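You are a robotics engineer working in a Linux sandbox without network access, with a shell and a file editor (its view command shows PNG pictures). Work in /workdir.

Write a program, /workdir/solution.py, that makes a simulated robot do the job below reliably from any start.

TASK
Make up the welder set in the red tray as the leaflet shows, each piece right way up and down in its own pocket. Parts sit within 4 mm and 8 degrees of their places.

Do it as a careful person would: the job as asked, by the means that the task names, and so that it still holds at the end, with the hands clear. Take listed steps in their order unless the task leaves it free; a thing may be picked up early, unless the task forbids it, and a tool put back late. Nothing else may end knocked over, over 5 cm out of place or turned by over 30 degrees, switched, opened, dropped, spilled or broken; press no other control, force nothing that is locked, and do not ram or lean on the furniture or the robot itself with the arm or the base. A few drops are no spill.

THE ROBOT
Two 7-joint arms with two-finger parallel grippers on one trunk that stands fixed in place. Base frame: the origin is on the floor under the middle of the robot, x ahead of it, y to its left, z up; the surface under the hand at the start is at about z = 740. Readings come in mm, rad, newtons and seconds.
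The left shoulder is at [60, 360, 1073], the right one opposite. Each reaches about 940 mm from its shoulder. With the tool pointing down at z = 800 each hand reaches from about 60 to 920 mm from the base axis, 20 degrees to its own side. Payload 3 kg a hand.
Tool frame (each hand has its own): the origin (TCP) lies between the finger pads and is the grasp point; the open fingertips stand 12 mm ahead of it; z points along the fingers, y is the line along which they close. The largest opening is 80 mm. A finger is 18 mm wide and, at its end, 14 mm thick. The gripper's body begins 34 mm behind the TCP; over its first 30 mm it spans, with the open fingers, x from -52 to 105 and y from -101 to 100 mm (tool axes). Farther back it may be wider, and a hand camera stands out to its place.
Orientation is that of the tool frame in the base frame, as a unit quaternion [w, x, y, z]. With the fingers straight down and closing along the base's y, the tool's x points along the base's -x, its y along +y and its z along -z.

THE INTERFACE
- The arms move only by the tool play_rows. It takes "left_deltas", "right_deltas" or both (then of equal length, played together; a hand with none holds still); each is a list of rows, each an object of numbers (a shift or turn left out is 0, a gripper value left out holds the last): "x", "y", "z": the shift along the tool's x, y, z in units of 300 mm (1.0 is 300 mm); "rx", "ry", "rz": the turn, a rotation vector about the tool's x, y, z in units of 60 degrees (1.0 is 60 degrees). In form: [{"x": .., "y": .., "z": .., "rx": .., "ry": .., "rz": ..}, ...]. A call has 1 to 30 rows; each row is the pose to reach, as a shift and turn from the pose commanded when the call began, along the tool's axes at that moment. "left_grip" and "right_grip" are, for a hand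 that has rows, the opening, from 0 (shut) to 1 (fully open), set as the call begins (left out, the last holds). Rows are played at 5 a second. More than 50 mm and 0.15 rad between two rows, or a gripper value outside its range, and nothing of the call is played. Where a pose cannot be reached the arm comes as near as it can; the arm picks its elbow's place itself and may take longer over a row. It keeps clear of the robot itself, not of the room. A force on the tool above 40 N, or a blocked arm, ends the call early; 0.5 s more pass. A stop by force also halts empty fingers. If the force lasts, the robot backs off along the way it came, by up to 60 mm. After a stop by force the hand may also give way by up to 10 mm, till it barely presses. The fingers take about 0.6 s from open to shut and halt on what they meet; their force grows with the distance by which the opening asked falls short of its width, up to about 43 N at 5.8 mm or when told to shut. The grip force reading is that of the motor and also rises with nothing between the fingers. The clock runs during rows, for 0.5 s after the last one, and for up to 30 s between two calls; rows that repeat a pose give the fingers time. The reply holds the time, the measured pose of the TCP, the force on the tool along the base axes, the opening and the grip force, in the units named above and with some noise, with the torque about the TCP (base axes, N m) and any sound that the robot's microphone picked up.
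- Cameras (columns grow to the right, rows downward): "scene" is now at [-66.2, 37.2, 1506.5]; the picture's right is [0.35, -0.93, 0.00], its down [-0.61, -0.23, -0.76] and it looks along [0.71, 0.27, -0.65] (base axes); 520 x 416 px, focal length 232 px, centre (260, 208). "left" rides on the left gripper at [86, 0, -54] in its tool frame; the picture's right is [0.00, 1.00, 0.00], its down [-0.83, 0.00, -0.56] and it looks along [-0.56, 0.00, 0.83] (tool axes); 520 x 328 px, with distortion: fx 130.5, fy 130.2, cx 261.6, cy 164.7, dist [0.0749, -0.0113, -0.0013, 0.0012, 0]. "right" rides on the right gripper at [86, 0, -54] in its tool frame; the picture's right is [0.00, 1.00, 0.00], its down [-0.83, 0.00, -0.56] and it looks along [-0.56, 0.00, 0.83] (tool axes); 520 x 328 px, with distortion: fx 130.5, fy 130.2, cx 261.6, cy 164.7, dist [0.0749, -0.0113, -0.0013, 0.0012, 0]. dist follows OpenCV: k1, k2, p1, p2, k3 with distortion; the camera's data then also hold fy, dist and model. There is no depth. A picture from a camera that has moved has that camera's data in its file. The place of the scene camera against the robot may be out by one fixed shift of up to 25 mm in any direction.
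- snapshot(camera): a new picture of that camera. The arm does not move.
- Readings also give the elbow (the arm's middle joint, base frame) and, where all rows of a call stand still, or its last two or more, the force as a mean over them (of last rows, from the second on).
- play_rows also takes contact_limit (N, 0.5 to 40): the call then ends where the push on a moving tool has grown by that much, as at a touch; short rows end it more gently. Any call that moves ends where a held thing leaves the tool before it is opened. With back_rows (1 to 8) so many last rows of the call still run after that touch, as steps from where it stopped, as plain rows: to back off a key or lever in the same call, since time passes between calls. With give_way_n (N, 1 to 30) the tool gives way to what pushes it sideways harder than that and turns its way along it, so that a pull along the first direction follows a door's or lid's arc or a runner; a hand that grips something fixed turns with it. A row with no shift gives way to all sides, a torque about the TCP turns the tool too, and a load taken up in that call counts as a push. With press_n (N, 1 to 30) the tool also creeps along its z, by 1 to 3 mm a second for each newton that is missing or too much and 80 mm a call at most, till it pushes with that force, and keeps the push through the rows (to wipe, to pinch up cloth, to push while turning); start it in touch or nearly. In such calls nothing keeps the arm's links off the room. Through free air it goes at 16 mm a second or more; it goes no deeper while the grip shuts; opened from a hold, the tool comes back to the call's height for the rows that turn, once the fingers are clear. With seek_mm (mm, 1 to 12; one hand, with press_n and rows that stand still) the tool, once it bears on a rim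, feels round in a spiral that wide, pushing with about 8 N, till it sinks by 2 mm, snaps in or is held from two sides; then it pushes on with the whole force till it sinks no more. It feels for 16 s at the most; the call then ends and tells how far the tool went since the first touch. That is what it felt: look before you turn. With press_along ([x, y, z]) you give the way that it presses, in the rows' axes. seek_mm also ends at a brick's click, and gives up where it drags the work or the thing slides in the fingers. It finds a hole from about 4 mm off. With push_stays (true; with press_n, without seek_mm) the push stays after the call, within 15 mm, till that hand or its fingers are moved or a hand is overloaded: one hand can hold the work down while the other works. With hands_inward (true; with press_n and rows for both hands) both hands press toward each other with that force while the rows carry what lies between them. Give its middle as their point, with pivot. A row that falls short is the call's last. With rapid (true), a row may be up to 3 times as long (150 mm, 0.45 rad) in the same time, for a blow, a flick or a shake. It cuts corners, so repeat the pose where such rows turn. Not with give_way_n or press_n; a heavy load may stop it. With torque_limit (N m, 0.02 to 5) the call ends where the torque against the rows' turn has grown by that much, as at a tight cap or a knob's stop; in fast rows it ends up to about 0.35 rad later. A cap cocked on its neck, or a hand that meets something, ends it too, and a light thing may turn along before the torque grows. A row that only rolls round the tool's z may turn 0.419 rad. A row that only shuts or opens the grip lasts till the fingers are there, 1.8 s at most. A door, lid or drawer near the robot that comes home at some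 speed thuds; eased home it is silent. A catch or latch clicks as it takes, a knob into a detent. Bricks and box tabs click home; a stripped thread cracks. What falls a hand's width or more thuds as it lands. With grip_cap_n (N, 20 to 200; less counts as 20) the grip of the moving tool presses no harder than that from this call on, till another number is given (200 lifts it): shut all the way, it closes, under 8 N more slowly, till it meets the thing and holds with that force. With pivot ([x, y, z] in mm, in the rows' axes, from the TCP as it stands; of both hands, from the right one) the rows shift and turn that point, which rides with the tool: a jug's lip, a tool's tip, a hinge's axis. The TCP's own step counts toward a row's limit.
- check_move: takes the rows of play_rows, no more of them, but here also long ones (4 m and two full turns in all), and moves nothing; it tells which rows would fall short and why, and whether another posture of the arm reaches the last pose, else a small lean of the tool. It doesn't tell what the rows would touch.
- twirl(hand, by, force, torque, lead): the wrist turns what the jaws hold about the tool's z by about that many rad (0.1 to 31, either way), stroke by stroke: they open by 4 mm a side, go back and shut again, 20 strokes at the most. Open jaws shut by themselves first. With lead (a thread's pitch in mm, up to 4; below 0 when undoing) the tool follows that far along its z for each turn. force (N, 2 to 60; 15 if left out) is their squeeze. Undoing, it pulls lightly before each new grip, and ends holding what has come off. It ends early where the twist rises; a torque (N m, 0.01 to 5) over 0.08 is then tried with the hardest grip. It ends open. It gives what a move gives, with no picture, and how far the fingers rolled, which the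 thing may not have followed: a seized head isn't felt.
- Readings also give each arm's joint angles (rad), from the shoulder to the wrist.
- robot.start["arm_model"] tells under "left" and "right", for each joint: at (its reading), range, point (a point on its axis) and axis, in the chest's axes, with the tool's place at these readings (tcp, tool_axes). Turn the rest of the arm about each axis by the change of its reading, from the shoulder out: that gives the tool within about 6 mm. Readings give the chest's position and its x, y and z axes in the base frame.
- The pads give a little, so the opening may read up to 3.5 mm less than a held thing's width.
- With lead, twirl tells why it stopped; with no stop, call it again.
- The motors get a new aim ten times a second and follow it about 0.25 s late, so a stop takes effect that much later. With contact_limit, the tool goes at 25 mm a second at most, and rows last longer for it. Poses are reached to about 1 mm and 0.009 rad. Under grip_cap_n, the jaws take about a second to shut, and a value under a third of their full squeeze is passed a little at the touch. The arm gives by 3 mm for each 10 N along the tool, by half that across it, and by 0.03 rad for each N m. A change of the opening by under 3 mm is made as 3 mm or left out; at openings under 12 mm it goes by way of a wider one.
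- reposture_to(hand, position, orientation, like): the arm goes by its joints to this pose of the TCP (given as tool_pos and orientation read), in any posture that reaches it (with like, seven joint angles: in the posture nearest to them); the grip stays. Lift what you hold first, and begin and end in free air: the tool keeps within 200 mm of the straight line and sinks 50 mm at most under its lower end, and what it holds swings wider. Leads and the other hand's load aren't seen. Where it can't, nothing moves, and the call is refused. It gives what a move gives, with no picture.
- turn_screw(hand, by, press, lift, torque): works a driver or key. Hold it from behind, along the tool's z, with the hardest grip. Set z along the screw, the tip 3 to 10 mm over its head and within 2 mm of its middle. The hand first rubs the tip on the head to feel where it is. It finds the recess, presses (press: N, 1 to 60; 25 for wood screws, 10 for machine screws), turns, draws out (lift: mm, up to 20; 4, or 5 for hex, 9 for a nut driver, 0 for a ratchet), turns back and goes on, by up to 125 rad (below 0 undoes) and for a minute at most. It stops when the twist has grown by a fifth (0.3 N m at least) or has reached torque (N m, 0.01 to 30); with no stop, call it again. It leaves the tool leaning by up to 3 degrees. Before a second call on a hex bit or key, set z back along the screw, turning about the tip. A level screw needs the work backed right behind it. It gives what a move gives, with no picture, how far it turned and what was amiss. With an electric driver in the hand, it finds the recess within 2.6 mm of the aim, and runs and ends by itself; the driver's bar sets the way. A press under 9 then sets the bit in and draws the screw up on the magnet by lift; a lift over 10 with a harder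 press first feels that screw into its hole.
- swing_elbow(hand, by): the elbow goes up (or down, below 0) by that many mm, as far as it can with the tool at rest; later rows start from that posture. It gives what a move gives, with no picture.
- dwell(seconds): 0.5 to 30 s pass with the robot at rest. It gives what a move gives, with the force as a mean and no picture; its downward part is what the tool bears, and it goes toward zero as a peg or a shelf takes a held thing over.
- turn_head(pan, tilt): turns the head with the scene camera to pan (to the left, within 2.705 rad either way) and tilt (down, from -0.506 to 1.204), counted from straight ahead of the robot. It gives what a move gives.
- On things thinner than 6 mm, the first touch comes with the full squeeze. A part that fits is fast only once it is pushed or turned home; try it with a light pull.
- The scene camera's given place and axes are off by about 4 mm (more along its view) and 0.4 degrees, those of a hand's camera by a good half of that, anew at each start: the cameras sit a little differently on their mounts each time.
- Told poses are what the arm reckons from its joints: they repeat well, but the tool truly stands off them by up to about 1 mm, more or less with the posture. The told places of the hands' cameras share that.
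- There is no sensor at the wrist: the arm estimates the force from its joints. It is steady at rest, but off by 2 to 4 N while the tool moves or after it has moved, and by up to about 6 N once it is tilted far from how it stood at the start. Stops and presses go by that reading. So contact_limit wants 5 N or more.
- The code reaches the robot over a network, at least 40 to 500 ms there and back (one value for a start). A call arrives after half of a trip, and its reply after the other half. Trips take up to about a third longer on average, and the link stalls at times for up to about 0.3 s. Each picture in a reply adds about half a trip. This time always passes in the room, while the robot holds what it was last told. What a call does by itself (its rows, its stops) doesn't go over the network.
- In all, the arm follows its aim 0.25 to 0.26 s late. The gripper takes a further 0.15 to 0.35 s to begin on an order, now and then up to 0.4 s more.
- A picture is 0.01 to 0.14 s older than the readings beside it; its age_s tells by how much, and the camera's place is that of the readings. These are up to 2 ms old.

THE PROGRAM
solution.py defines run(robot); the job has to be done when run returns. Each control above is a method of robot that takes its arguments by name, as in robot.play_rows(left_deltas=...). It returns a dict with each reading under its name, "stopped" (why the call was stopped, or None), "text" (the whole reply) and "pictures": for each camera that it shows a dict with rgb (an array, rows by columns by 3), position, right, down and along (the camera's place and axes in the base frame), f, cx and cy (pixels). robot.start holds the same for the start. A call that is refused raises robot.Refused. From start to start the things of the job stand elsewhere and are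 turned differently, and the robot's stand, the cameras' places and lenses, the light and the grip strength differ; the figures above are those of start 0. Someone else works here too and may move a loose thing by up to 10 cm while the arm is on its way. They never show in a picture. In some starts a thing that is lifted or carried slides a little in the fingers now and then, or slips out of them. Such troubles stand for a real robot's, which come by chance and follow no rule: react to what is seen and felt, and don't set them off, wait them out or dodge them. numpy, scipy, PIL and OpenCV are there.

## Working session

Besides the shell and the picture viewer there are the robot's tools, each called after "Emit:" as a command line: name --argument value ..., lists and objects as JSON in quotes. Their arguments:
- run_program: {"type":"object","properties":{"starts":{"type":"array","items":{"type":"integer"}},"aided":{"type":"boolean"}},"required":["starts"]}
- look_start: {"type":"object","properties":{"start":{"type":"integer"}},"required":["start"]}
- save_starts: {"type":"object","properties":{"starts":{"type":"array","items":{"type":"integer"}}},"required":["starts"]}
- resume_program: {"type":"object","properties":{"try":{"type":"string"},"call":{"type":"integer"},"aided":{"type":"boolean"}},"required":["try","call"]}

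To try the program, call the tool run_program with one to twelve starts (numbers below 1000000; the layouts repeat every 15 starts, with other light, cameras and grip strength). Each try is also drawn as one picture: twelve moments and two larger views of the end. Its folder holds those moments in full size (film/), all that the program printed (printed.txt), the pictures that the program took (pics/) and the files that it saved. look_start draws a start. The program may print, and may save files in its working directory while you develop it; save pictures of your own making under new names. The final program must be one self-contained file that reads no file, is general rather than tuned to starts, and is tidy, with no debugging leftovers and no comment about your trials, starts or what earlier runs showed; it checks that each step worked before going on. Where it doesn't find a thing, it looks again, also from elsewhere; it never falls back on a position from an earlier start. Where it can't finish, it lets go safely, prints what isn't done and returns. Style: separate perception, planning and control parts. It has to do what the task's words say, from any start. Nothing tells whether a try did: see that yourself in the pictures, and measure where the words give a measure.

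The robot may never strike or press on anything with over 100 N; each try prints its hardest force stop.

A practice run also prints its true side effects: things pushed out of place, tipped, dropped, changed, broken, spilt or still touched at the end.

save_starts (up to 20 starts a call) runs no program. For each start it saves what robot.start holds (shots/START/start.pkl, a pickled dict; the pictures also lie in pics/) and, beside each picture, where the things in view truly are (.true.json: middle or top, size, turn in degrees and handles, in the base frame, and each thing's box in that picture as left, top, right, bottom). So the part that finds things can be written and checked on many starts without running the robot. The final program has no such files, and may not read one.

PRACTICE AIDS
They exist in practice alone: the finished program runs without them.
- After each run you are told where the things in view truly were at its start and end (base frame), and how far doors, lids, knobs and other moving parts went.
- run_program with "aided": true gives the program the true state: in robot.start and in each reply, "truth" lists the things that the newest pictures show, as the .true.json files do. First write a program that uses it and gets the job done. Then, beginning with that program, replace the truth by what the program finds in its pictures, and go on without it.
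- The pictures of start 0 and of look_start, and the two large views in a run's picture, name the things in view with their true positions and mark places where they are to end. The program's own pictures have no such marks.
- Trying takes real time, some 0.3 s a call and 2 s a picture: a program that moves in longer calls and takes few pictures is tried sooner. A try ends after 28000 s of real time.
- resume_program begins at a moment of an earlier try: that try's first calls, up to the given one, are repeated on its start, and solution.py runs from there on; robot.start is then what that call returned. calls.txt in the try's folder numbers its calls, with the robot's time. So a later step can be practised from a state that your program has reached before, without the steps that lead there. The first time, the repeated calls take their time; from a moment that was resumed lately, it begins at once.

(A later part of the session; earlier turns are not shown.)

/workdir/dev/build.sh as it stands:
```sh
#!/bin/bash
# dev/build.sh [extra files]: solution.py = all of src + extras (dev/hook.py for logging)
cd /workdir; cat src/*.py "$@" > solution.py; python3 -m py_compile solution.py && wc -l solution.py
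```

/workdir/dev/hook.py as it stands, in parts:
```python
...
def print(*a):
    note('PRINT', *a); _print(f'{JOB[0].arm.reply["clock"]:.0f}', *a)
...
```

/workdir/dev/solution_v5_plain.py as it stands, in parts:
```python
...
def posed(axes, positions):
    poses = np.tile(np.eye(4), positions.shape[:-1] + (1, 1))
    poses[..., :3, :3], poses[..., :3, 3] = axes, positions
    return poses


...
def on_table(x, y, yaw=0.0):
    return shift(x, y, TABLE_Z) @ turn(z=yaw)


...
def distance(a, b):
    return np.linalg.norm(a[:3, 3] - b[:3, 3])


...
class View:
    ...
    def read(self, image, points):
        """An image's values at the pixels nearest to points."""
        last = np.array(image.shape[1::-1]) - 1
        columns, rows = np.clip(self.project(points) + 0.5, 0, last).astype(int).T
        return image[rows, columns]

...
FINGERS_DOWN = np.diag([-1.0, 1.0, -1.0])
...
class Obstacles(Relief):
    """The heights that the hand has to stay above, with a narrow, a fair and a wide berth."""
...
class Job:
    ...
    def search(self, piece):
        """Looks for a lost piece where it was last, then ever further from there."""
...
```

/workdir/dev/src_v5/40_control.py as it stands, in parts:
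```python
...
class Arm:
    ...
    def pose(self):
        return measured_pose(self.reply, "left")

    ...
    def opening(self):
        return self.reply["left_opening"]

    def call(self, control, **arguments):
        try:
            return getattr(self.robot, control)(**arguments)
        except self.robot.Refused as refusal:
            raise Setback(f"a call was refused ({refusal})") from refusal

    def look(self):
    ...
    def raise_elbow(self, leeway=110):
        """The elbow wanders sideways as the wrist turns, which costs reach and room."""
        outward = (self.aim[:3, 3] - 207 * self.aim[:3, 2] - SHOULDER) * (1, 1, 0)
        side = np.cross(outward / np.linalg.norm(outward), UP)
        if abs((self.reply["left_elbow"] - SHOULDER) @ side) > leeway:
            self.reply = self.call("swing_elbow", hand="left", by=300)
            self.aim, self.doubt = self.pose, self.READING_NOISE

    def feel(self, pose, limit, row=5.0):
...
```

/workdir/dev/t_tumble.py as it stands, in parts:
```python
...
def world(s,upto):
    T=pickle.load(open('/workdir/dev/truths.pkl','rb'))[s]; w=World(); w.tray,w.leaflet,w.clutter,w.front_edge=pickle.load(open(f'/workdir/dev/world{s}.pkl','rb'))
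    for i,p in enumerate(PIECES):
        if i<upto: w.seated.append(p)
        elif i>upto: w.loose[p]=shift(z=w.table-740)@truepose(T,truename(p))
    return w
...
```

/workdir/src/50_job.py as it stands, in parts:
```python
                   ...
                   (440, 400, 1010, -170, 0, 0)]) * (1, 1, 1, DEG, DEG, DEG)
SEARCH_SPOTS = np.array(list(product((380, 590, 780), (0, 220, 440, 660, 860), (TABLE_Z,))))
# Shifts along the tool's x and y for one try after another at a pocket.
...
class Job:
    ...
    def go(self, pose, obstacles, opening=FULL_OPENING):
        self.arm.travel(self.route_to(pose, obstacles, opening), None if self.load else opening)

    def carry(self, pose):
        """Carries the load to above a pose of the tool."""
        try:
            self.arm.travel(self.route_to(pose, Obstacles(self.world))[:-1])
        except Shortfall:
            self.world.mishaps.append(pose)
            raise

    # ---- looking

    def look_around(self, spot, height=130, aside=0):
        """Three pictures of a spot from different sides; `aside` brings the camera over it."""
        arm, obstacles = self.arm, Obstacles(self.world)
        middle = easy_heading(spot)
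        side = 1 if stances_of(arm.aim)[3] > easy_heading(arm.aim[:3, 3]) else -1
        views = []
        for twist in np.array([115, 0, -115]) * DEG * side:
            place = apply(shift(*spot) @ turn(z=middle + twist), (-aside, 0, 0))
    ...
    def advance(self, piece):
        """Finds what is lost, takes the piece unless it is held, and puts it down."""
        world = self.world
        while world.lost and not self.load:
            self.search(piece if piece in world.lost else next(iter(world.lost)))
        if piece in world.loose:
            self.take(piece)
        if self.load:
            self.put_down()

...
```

```bash
cd /workdir && cat src/00_geometry.py; ls runs | tail -30
```

```text
"""Makes up the welder set in its moulded tray, in the leaflet's order.

The left arm does the work, guided by its hand camera; the right arm stands aside.
Lengths are in mm, angles in rad, and poses are 4 x 4 matrices in the base frame.

Parts of this file: geometry, the set, perception, planning, control, the job.
"""

from contextlib import suppress
from dataclasses import dataclass
from functools import cached_property, lru_cache
from itertools import product

import cv2
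import numpy as np
from scipy import ndimage
from scipy.optimize import linear_sum_assignment
from scipy.spatial import ConvexHull
from scipy.spatial.transform import Rotation

# ======================================================================================
# Geometry
# ======================================================================================

DEG = np.pi / 180
TABLE_Z = 740.0
SHOULDER = np.array([60.0, 360.0, 1073.0])


def shift(x=0.0, y=0.0, z=0.0):
    pose = np.eye(4)
    pose[:3, 3] = x, y, z
    return pose


def turn(x=0.0, y=0.0, z=0.0):
    """The turn by a rotation vector."""
    pose = np.eye(4)
    pose[:3, :3] = cv2.Rodrigues(np.array([x, y, z], float))[0]
    return pose


def step(twist):
    """The pose given by three shifts and a rotation vector."""
    return shift(*twist[:3]) @ turn(*twist[3:])


def posed(axes, positions):
    poses = np.tile(np.eye(4), positions.shape[:-1] + (1, 1))
    poses[..., :3, :3], poses[..., :3, 3] = axes, positions
    return poses


def twist_of(pose):
    return np.r_[pose[:3, 3], Rotation.from_matrix(pose[:3, :3]).as_rotvec()]


def inverse(pose):
    return np.linalg.inv(pose)


def apply(pose, points):
    return np.asarray(points, float) @ pose[:3, :3].T + pose[:3, 3]


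def on_table(x, y, yaw=0.0):
    return shift(x, y, TABLE_Z) @ turn(z=yaw)


def yaw_of(pose):
    return np.arctan2(pose[1, 0], pose[0, 0])


def tilt_of(pose):
    return np.arccos(np.clip(pose[2, 2], -1, 1))


def wrap(angle):
    return (angle + np.pi) % (2 * np.pi) - np.pi


def distance(a, b):
    return np.linalg.norm(a[:3, 3] - b[:3, 3])


def angle_between(a, b):
    return np.linalg.norm(twist_of(inverse(a) @ b)[3:])


def circle(radius, z, x=0.0, y=0.0, corners=32):
    angles = (np.arange(corners) + 0.5) * 2 * np.pi / corners
    return np.c_[x + radius * np.cos(angles), y + radius * np.sin(angles), np.full(corners, z)]


def lathe(*profile):
    """The corners of a convex turned body from its (radius, z) pairs."""
    return np.vstack([circle(radius, z) for radius, z in profile])


def box(xs, ys, zs):
    return np.array(list(product(xs, ys, zs)), float)


def pierce(body, origins, directions):
    """How far along each ray it enters a convex body; infinite where it passes by."""
    planes = np.unique(ConvexHull(body).equations.round(6), axis=0)
    rates = directions @ planes[:, :3].T
    rates = np.where(abs(rates) < 1e-9, 1e-9, rates)
    crossings = -(origins @ planes[:, :3].T + planes[:, 3]) / rates
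    entry = np.where(rates < 0, crossings, -np.inf).max(axis=1)
    return np.where(entry <= np.where(rates > 0, crossings, np.inf).min(axis=1), entry, np.inf)


031_start89
031_start91
032_start15
032_start76
032_start78
032_start81
033_start76
033_start78
033_start80
033_start82
033_start85
033_start86
034_start76
034_start78
034_start82
034_start85
034_start86
035_start100
035_start101
035_start102
035_start103
035_start104
035_start105
035_start106
035_start107
035_start108
035_start109
035_start110
035_start111
036_start111
```

```bash
cd /workdir && for s in 103 105 111; do echo "== $s"; ls runs/035_start$s; cat runs/035_start$s/printed.txt | head -40; done; sed -n 1,12p runs/035_start103/calls.txt | cut -c1-250; cat src/10_set.py
```

```text
== 103
calls.txt
film
film.png
pics
printed.txt
solution.py
32 mm spigot die: it slipped out of the fingers.
tape measure: it has slid in the fingers.
tape measure: it has slid in the fingers.
welder stand: it slipped out of the fingers.
welder stand: it slipped out of the fingers.
welder stand: it slipped out of the fingers.
welder stand: the arm was stopped in row 4 (left hand): the held thing left the tool; the commanded pose is now the measured one.
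pipe welder: it is not quite where it was.
pipe welder: it has slid in the fingers.
The welder set is made up.
== 105
calls.txt
film
film.png
pics
printed.txt
solution.py
25 mm socket die: it slipped out of the fingers.
welder stand: the fingers did not shut on it.
welder stand: it slipped out of the fingers.
welder stand: it has slid in the fingers.
The welder set is made up.
== 111
calls.txt
film
film.png
pics
printed.txt
solution.py
40 mm socket die: it has slid in the fingers.
welder stand: the arm fell short.
welder stand: the arm fell short.
welder stand: the arm fell short.
welder stand: the arm fell short.
welder stand: the arm fell short.
welder stand: the arm fell short.
welder stand: the arm fell short.
welder stand: the arm fell short.
welder stand: the arm fell short.
welder stand: the arm fell short.
welder stand: the arm fell short.
welder stand: the arm fell short.
welder stand: the arm fell short.
welder stand: the arm fell short.
welder stand: the arm fell short.
welder stand: the arm fell short.
pipe welder: it has slid in the fingers.
welder stand: the fingers did not shut on it.
welder stand: it slipped out of the fingers.
The welder set is made up.
1 5.6 s play_rows
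2 6.6 s play_rows
3 9.9 s play_rows
4 10.0 s snapshot
5 13.7 s play_rows
6 13.8 s snapshot
7 17.2 s play_rows
8 17.3 s snapshot
9 21.5 s play_rows
10 25.7 s play_rows
11 25.8 s snapshot
12 28.9 s play_rows
# ======================================================================================
# The set: shapes of the tray, the pieces and the leaflet, and what goes where
# ======================================================================================

# Mixes of the white-balanced red, green and blue; the greatest rises on leaving the colour.
CONTRAST = {
    "dark": [(1.0, 0.0, 0.0), (2.0, -1.3, 0.0)],
    "hole": [(0.0, 1.0, 0.0)],
    "red": [(-1.0, 1.0, 0.0)],
    "green": [(1.0, -1.0, 0.0)],
    "blue": [(1.0, 0.0, -1.0)],
    "yellow": [(0.0, -1.0, 1.0)],
    "light": [(0.0, 0.0, -1.0)],
    "paper": [(1.5, 0.0, -1.5)],
}


@dataclass(eq=False)
class Outline:
    """Convex bodies of one colour whose common silhouette shows as an edge.

    A mark is flat, faces along `facing` and shows from that side only.
    """
    colour: str
    bodies: list
    facing: tuple = None


@dataclass(eq=False)
class Shape:
    """A rigid thing, its origin under its middle. The first outline is the main one."""
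    outlines: list
    others: tuple = ()              # bodies that are not looked for
    period: float = 2 * np.pi       # the turn after which it looks the same; 0 if it is round

    @property
    def bodies(self):
        solid = [outline for outline in self.outlines if outline.facing is None]
        return [body for outline in solid for body in outline.bodies] + list(self.others)

    def bodies_at(self, pose):
        return [apply(pose, body) for body in self.bodies]


@dataclass(eq=False)
class Piece:
    name: str
    kind: str
    shape: Shape
    pocket: tuple       # its middle, in the tray's frame
    depth: float        # of the pocket
    width: float        # between the fingers, which close along its x
    grip: tuple         # the point between the pads
    bite: float         # how far the fingertips reach beyond that point
    top: float          # height of the faces that the pads hold
    leeway: float = 0   # how far along its y the grip may be moved
    ledge: float = 0    # height of a wider part that the fingertips have to stay above

    @property
    def colour(self):
        return self.shape.outlines[0].colour

    @property
    def is_round(self):
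        return not self.shape.period

    @property
    def is_slender(self):
        """Such a piece would swing between the pads if one end were pressed on a rim."""
        return self.leeway > 0

    @cached_property
    def sole(self):
        return self.corners[self.corners[:, 2] < 3, :2]

    @cached_property
    def corners(self):
        return np.vstack(self.shape.bodies)

    @cached_property
    def middle(self):
        return np.array([0, 0, self.shape.outlines[0].bodies[-1][:, 2].max() / 2])

    @cached_property
    def radius(self):
        return np.hypot(*self.corners.T[:2]).max()


UP, DOWN = (0.0, 0.0, 1.0), (0.0, 0.0, -1.0)
BOLT_HOLE = Outline("hole", [circle(4, 0)], DOWN)
TRAY_TOP = 24.0
DIE_SIZES = {20: (-134, 28), 25: (-80, 30), 32: (-18, 33), 40: (52, 36)}


def socket_die(size):
    x, height = DIE_SIZES[size]
    radius = size / 2 + 6
    cup = lathe((radius - 0.4, 0), (radius, height - 1), (radius - 1, height))
    bore = Outline("hole", [circle(size / 2 + 1, height)], UP)
    shape = Shape([Outline("dark", [cup]), bore, BOLT_HOLE], period=0)
    return Piece(f"{size} mm socket die", "die", shape, (x, -27), 12, 2 * radius, (0, 0, 23), 8,
                 height)


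def spigot_die(size):
    x, height = DIE_SIZES[size]
    radius, height = size / 2, height + 2
    flange = lathe((radius + 3, 0), (radius + 3, 8))
    plug = lathe((radius, 8), (radius - 0.4, height - 1), (radius - 1.2, height))
    bore = Outline("hole", [circle(6.7, height)], UP)
    shape = Shape([Outline("dark", [flange, plug]), bore, BOLT_HOLE], period=0)
    return Piece(f"{size} mm spigot die", "die", shape, (x, -87), 10, size, (0, 0, 22), 8, height,
                 ledge=11.5)


def tape_measure():
    case = lathe((24.7, 0), (26, 2), (26, 20), (25.3, 22))
    shape = Shape([Outline("blue", [case]), Outline("light", [circle(10.3, 22)], UP)], period=0)
    return Piece("tape measure", "tape", shape, (-108, 28), 10, 52, (0, 0, 18), 7, 21)


def wax_marker():
    section = circle(8 / np.cos(np.pi / 8), 0, corners=8)

    def length(*profile):
        return np.array([(x * scale, y, z * scale + 8) for x, z, _ in section
                         for y, scale in profile])

    ends = [length((end * 9.3, 1), (end * 47.3, 1), (end * 49, 0.8)) for end in (-1, 1)]
    shape = Shape([Outline("yellow", ends)], (length((-8, 0.9), (8, 0.9)),), np.pi)
    return Piece("wax marker", "marker", shape, (149, -62), 7, 16, (0, 0, 10), 3.5, 11.3, 30)


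def welder_stand():
    horns = [np.array([(side * x, end * y, z) for y in (45.5, 48)
                       for x, z in ((5.6, 22), (19.7, 22), (19.6, 38), (14.2, 38))])
             for side, end in product((-1, 1), repeat=2)]
    trough = box((-19.8, 19.8), (-48, 48), (0, 22.4))
    shape = Shape([Outline("dark", [trough] + horns)], period=np.pi)
    return Piece("welder stand", "stand", shape, (112, -62), 14, 40, (0, 0, 22), 5.5, 22, 28)


def pipe_welder():
    housing = np.array([(x, y, z) for z in (0.3, 42)
                        for x, y in ((-52.6, -45.7), (-5.5, -46.6), (-5.5, 51.9), (-52.6, 49.5))])
    foot = box((-55.7, -46.5), (-51.9, 0.4), (0.3, 42))
    handle = np.array([(x, y + 24.8, z + 21)
                       for radius, x in ((17.3, -6), (17.3, 108), (13.8, 116.4), (7.8, 120.4))
                       for y, z, _ in circle(radius, 0, corners=16)])
    blade = np.array([(x, 24.6 + side * y, z) for z in (12, 30) for side in (-1, 1)
                      for x, y in ((-144.6, 10), (-142.6, 14.6), (-138, 16.5), (-73, 18.4))])
    screws = [circle(3.7, 42, x, y, 12) for x, y in ((-26, 46.1), (-40.2, -39.9), (-11.2, -40.8))]
    bores = [circle(4, 30, x, 24.6, 12) for x in (-128.8, -102.9)]
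    dial = circle(11.6, 43.1, -25.7, -3.6)
    knob = box((-29.5, -22), (-14, 7), (43, 56))
    collar = box((-73, -52), (3, 46), (3, 39))
    grille = box((-61, -55), (-50, 0), (0, 39))
    cord = box((8, 135), (-47, -12), (0, 25))
    lead = box((121, 144.5), (-30, 29), (10, 26))
    shape = Shape([Outline("green", [housing, foot, handle]), Outline("light", [blade]),
                   Outline("hole", screws + bores + [dial], UP)],
                  (knob, collar, grille, cord, lead))
    return Piece("pipe welder", "welder", shape, (0.7, 59.1), 16, 58.5, (-34, -13, 37.5), 8, 42)


PIECES = ([socket_die(size) for size in DIE_SIZES] + [spigot_die(size) for size in DIE_SIZES]
          + [tape_measure(), wax_marker(), welder_stand(), pipe_welder()])


def pockets():
    """The outline and depth of each pocket; the welder's is made of several."""
    wells = [(circle(np.hypot(*piece.shape.bodies[0].T[:2]).max() + 0.8, TRAY_TOP, *piece.pocket),
              piece.depth) for piece in PIECES if piece.kind in ("die", "tape")]
    return wells + [(box(xs, ys, (TRAY_TOP,)), depth) for xs, ys, depth in (
        ((91.2, 132.8), (-110.7, -13.3), 14), ((139.9, 158.1), (-111.9, -12.1), 7),
        ((-145.0, -60.0), (64.4, 103.6), 16), ((-74.5, -2.9), (57.7, 112.0), 16),
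        ((-66.5, -2.9), (6.2, 70.0), 16), ((-10.0, 146.4), (10.6, 103.2), 16))]


POCKETS = pockets()
TRAY = Shape([Outline("red", [np.vstack([circle(6, z, x, y, 12) for x, y, z in
                                         product((-159, 159), (-119, 119), (0, TRAY_TOP))])]),
              Outline("dark", [rim for rim, _ in POCKETS], UP)])
LEAFLET = Shape([Outline("paper", [np.array([(x, y, z) for x in (-210, 210)
                                             for y, z in ((-96, 0), (57, 265), (96, 0))])])])


def seat(piece, tray):
    """The pose of a piece that is down in its pocket."""
    return tray @ shift(*piece.pocket, TRAY_TOP - piece.depth)


def perches(piece):
    """Poses, from its seat, in which a piece may have caught on its pocket's rim."""
    slopes = {way: piece.depth / np.ptp(piece.sole @ way)
              for way in ((1, 0), (-1, 0), (0, 1), (0, -1))}
    return [shift(z=piece.depth)] + [
        shift(2 * x, 2 * y, piece.depth / 2) @ turn(y * slope, -x * slope)
        for (x, y), slope in slopes.items() if slope < 0.4]


def resting(piece, roll):
    """The pose of a piece that is rolled about its y and touches the level z = 0."""
    way = turn(y=roll)
    return shift(*-apply(way, piece.middle)[:2], -apply(way, piece.corners)[:, 2].min()) @ way


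def stands_flat(pose):
    return tilt_of(pose) < 1e-4


def levelled(piece, pose, table):
    """The pose without its tilt if the piece is nearly level, and on a face that it is near."""
    if piece.kind == "marker":
        pose = spun(piece, pose, pose[:3, 1])
    elif piece.is_round:
        pose = spun(piece, pose, np.cross(UP, pose[:3, 2]))
    if abs(pose[2, 2]) < np.cos(max(2.5 / piece.radius, 2 * DEG)):
        return pose
    rest = resting(piece, 0 if pose[2, 2] > 0 else np.pi)
    x, y, z = apply(pose, piece.middle) - apply(rest, piece.middle)
    z = table if z < table + 4 else table + TRAY_TOP if abs(z - table - TRAY_TOP) < 3.5 else z
    return shift(x, y, z) @ turn(z=yaw_of(pose @ inverse(rest))) @ rest


def spun(piece, pose, axis):
    """The pose, turned about the piece's own axis of symmetry so that its y is along `axis`."""
    if np.linalg.norm(axis) < 1e-6:
        return pose
    y = axis / np.linalg.norm(axis)
    z = pose[:3, 2] if piece.is_round else UP - y * y[2]
    z = z / np.linalg.norm(z)
    return posed(np.c_[np.cross(y, z), y, z], apply(pose, piece.middle)) @ shift(*-piece.middle)
```

```bash
cd /workdir && cat > dev/t_joints.py <<'E'
import re,glob,numpy as np
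for f in sorted(glob.glob('runs/03[01]_*/trace.txt')):
    J=[];at=[];last=None;mx=None
    out=[]
    for l in open(f):
        m=re.search(r' J \[([^\]]*)\]',l)
        if m:
            last=np.array(m.group(1).split(),float);J.append(last)
        if ' PLAN ' in l and last is not None: at.append(last)
    if not J: continue
    J=np.array(J);at=np.array(at)
    print(f[5:18],'all',abs(J[:,[0,2,4]]).max(0),'at plan',abs(at[:,[0,2,4]]).max(0), 'n>1.8', (abs(at[:,[0,2]]).max(1)>1.8).sum(), len(at))
E
python3 dev/t_joints.py
```

```text
030_start75/t all [1.  0.9 1.2] at plan [0.9 0.6 1. ] n>1.8 0 13
030_start76/t all [0.9 0.9 2. ] at plan [0.4 0.9 1.9] n>1.8 0 13
030_start77/t all [2.6 2.3 1.1] at plan [1.4 1.1 0.9] n>1.8 0 13
030_start78/t all [1.1 1.  0.8] at plan [0.6 0.7 0.6] n>1.8 0 12
030_start79/t all [1.  0.8 0.9] at plan [0.9 0.8 0.7] n>1.8 0 12
030_start80/t all [1. 1. 1.] at plan [0.6 0.5 0.4] n>1.8 0 13
030_start81/t all [2.9 2.6 1.5] at plan [1.6 1.4 1.3] n>1.8 0 15
030_start82/t all [1.7 1.6 1.3] at plan [1.6 1.5 1. ] n>1.8 0 14
030_start83/t all [1.7 0.7 1.2] at plan [1.4 0.6 1.1] n>1.8 0 14
030_start84/t all [1.3 1.  1.3] at plan [0.9 0.7 1.2] n>1.8 0 13
030_start85/t all [1.1 0.8 0.9] at plan [0.6 0.5 0.9] n>1.8 0 13
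030_start86/t all [1.3 1.  1.2] at plan [0.9 0.8 1.2] n>1.8 0 13
031_start15/t all [1.6 1.5 1.4] at plan [1.3 1.5 0.6] n>1.8 0 36
031_start18/t all [1.1 1.3 1.5] at plan [0.9 0.8 0.8] n>1.8 0 27
031_start28/t all [1.2 1.2 1.2] at plan [1.2 1.1 0.7] n>1.8 0 27
031_start87/t all [2.  1.2 2.5] at plan [1.2 0.8 0.8] n>1.8 0 24
031_start89/t all [1.8 1.1 1.4] at plan [1.4 1.  0.9] n>1.8 0 30
031_start91/t all [2.3 1.5 1.2] at plan [1.4 1.4 1.1] n>1.8 0 24
```

```bash
cd /workdir && python3 - <<'E'
import re
p='src/40_control.py'; s=open(p).read()
s=s.replace('''        return self.reply["left_opening"]

''','''        return self.reply["left_opening"]

    @property
    def is_tangled(self):
        """Whether the shoulder or the wrist has flipped over, which leaves them little range."""
        return np.abs(self.reply["left_joint angles"][:5:2]).max() > 2.1

''',1)
s=s.replace('''            self.reply = self.call("swing_elbow", hand="left", by=300)
            self.aim, self.doubt = self.pose, self.READING_NOISE
''','''            self.rearrange("swing_elbow", by=300)

    def reposture(self, pose):
        """Goes by the joints to a pose, in a posture like the one that the arm began in."""
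        x, y, z, w = Rotation.from_matrix(pose[:3, :3]).as_quat().tolist()
        self.rearrange("reposture_to", position=pose[:3, 3].tolist(), orientation=[w, x, y, z],
                       like=list(self.robot.start["left_joint angles"]))

    def rearrange(self, control, **arguments):
        self.reply = self.call(control, hand="left", **arguments)
        self.aim, self.doubt = self.pose, self.READING_NOISE
''',1)
open(p,'w').write(s)
p='src/50_job.py'; s=open(p).read()
s=s.replace('''SEARCH_SPOTS =''','''SWINGING_ROOM = posed(FINGERS_DOWN, np.array([430.0, 360.0, 1120.0]))
SEARCH_SPOTS =''',1)
s=s.replace('''    # ---- looking
''','''    def untangle(self):
        """Gets the arm into an easy posture, high up where the hand has room to swing."""
        with suppress(Shortfall):
            self.go(SWINGING_ROOM, Obstacles(self.world))
        if distance(self.arm.pose, SWINGING_ROOM) < 100:
            self.arm.reposture(SWINGING_ROOM)

    # ---- looking
''',1)
s=s.replace('''        world = self.world
        while world.lost and not self.load:
''','''        world = self.world
        if self.arm.is_tangled:
            self.untangle()
        while world.lost and not self.load:
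''',1)
open(p,'w').write(s)
E
cat > dev/probe_untangle.py <<'E'


def run(robot):
    np.set_printoptions(precision=2, suppress=True, linewidth=200)
    r0 = robot.start
    r = robot.dwell(seconds=0.5)
    print(r["left_tool_pos"], r["left_joint angles"])
    pic = robot.snapshot(camera="left")["pictures"]
    class R:
        start = {**r, "pictures": pic}
        Refused = robot.Refused
        def __getattr__(s, n):
            def call(**k):
                x = getattr(robot, n)(**k)
                print(n, x.get("clock"), x.get("left_tool_pos"), x.get("left_joint angles"), x.get("stopped"), x["text"][:200] if n == "reposture_to" else "")
                return x
            return call
    R.start["left_joint angles"] = r["left_joint angles"]
    job = Job(R())
    R.start = {**R.start, "left_joint angles": [-0.23, -0.613, 0.031, 2.862, 0.026, 0.892, -0.22]}
    job.world.tray = on_table(500, 400)
    job.world.leaflet = on_table(880, 420, -1.57)
    print("tangled", job.arm.is_tangled)
    job.untangle()
    print("tangled", job.arm.is_tangled, job.arm.pose)
E
dev/build.sh dev/probe_untangle.py; sed -n 1,200p src/25_find.py | grep -n "class World" -A45
```

```text
2125 solution.py
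83:class World:
84-    """What is known about the table and the things on it."""
85-
86-    def __init__(self):
87-        self.tray = None
88-        self.leaflet = None
89-        self.loose = {}         # the pose of each piece that is found but not in its pocket
90-        self.lost = {}          # where each piece that has gone astray was last
91-        self.seated = []
92-        self.mishaps = []       # poses of the tool at which a step has gone wrong
93-        self.clutter = np.zeros(GRID_SHAPE, np.float32)     # heights of all else
94-        self.front_edge = GRID_ORIGIN[0]
95-
96-    @property
97-    def table(self):
98-        return self.tray[2, 3]
99-
100-    def enter(self, piece, pose):
101-        self.lost.pop(piece, None)
102-        self.loose[piece] = pose
103-        self.clutter[widen(footprint(piece.shape.bodies_at(pose)), 15)] = 0
104-
105-    def lose(self, piece, near):
106-        self.loose.pop(piece, None)
107-        self.seated = [other for other in self.seated if other is not piece]
108-        self.lost[piece] = np.array(near[:3])
109-
110-    def tick_off(self, piece):
111-        self.loose.pop(piece, None)
112-        self.lost.pop(piece, None)
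113-        self.seated.append(piece)
114-
115-    def bodies(self, but=None):
116-        """Those of the leaflet and of the pieces, but for one."""
117-        poses = {piece: seat(piece, self.tray) for piece in self.seated} | self.loose
118-        bodies = [] if self.leaflet is None else LEAFLET.bodies_at(self.leaflet)
119-        return bodies + [body for piece, pose in poses.items() if piece is not but
120-                         for body in piece.shape.bodies_at(pose)]
121-
122-
123-class Relief:
124-    """The heights of the table, the tray with its pockets, and the known things but one."""
125-
126-    PITCH = CELL / 2
127-    ORIGIN = GRID_ORIGIN - PITCH / 2
128-
```

View /workdir/runs/035_start103/film.png

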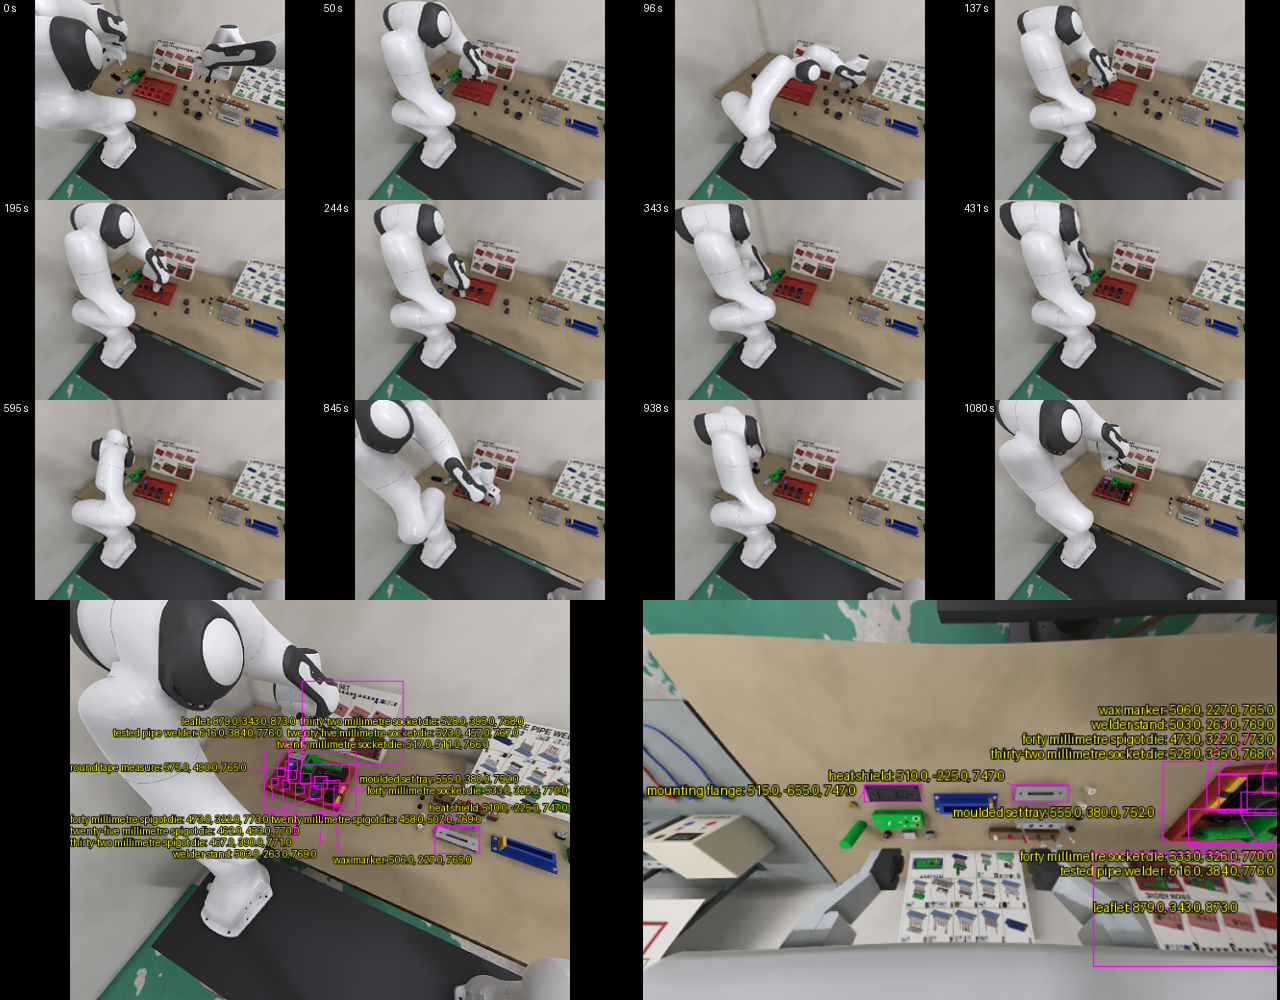

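Emit:
resume_program --try "035_start111" --call 227

```text
start 111: the program ran to its end; ended at 418 s after 5 calls; force stops 0; side effects: none; picture: runs/037_start111/film.png
truly, at the start (base frame, mm): moulded set tray middle [486.0, 375.0, 752.0], turned 161.0 degrees; twenty millimetre socket die middle [401.0, 129.0, 754.0], turned 33.0 degrees; twenty millimetre spigot die middle [659.0, -19.0, 755.0], turned 123.0 degrees; twenty-five millimetre socket die middle [369.0, 44.0, 755.0], turned 45.0 degrees; twenty-five millimetre spigot die middle [769.0, 96.0, 756.0], turned 147.0 degrees; thirty-two millimetre socket die middle [756.0, -36.0, 756.0], turned -26.0 degrees; thirty-two millimetre spigot die middle [515.0, 146.0, 757.0], turned -49.0 degrees; forty millimetre socket die middle [531.0, 69.0, 758.0], turned -151.0 degrees; forty millimetre spigot die middle [701.0, 97.0, 759.0], turned -171.0 degrees; tested pipe welder middle [548.0, 665.0, 768.0], turned 1.0 degrees; welder stand middle [811.0, 759.0, 759.0], turned -152.0 degrees; wax marker middle [696.0, 791.0, 748.0], turned 0.0 degrees; round tape measure middle [567.0, 796.0, 751.0], turned 96.0 degrees; ceramic spacer middle [552.0, -95.0, 752.0], turned -90.0 degrees; short spacer middle [605.0, -80.0, 747.0], turned -90.0 degrees; ceramic spacer middle [500.0, -95.0, 752.0], turned -90.0 degrees
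truly, at the end (base frame, mm): moulded set tray middle [486.0, 375.0, 752.0], turned 161.0 degrees; twenty millimetre socket die middle [620.0, 356.0, 766.0], turned 37.0 degrees; twenty millimetre spigot die middle [640.0, 414.0, 769.0], turned 118.0 degrees; twenty-five millimetre socket die middle [570.0, 375.0, 767.0], turned 39.0 degrees; twenty-five millimetre spigot die middle [590.0, 431.0, 770.0], turned 142.0 degrees; thirty-two millimetre socket die middle [511.0, 395.0, 768.0], turned 2.0 degrees; thirty-two millimetre spigot die middle [531.0, 451.0, 771.0], turned -51.0 degrees; forty millimetre socket die middle [445.0, 417.0, 770.0], turned -155.0 degrees; forty millimetre spigot die middle [465.0, 474.0, 773.0], turned -178.0 degrees; tested pipe welder middle [548.0, 665.0, 768.0], turned 1.0 degrees; welder stand middle [811.0, 759.0, 759.0], turned -152.0 degrees; wax marker middle [365.0, 484.0, 765.0], turned -19.0 degrees; round tape measure middle [577.0, 313.0, 765.0], turned 96.0 degrees; mounting flange middle [515.0, -655.0, 747.0], turned -90.0 degrees; heat shield middle [510.0, -225.0, 747.0], turned -90.0 degrees
[763.0, 726.4, 834.8] [-2.861, -1.723, 1.553, 1.114, 1.395, 1.201, -2.084]
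tangled True
play_rows 414.5 [429.7, 359.2, 1118.6] [-1.515, -1.436, 0.92, 2.407, 0.977, 1.878, -0.923] None 
swing_elbow 416.9 [429.4, 359.6, 1119.5] [-0.195, -0.6, 0.169, 2.513, 0.101, 1.222, -0.093] None 
reposture_to 417.9 [430.1, 359.9, 1119.8] [-0.086, -0.592, 0.073, 2.512, 0.045, 1.218, -0.044] None clock: 417.9
left_tool_pos: [430.1, 359.9, 1119.8]
left_orientation: [0.001, 0.002, 1.0, 0.0]
left_contact_force: [-0.2, -1.0, -0.3]
left_moment: [0.24, -0.02, -0.06]
left_opening: 80.1
left_finger_fo
tangled False [[  -1.     0.     0.   430.1]
 [   0.     1.    -0.   359.9]
 [  -0.     0.    -1.  1119.8]
 [   0.     0.     0.     1. ]]
```

```bash
cd /workdir && dev/build.sh dev/hook.py && cat dev/plain.py | head -40; ls runs/035_start103/pics | head -5; ls runs/035_start103/pics | wc -l; cat runs/035_start103/pics/$(ls runs/035_start103/pics | grep json | tail -1) | head -c 700
```

```text
2188 solution.py
"""views of a plain (hookless) run, calibrated on its first ten pictures"""
from lib import *
import json
def plain(run):
    cam=Camera(MOUNT); V=[]
    for f in sorted(glob.glob(f'/workdir/runs/{run}/pics/*_left.png'))[1:]:
        p=json.load(open(f[:-3]+'json')); p['rgb']=cv2.imread(f)[...,::-1]; V.append(mkview(p,cam))
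    cam.table_colour=table_colour(V[:7]); w=World()
    w.tray=calibrate(cam,V[:7],find_tray(V[:7],TABLE_Z,0.2)); w.tray=calibrate(cam,V[:10],w.tray)
    return V,w
000_left.json
000_left.png
000_right.json
000_right.png
000_scene.json
310
{"position": [523.1, 301.4, 923.9], "right": [-0.9219, 0.3875, -0.0026], "down": [0.3186, 0.7617, 0.5642], "along": [0.2206, 0.5193, -0.8257], "f": 130.5, "cx": 261.6, "cy": 164.7, "fy": 130.2, "dist": [0.0749, -0.0113, -0.0013, 0.0012, 0], "model": "radial", "age_s": 0.099}
```

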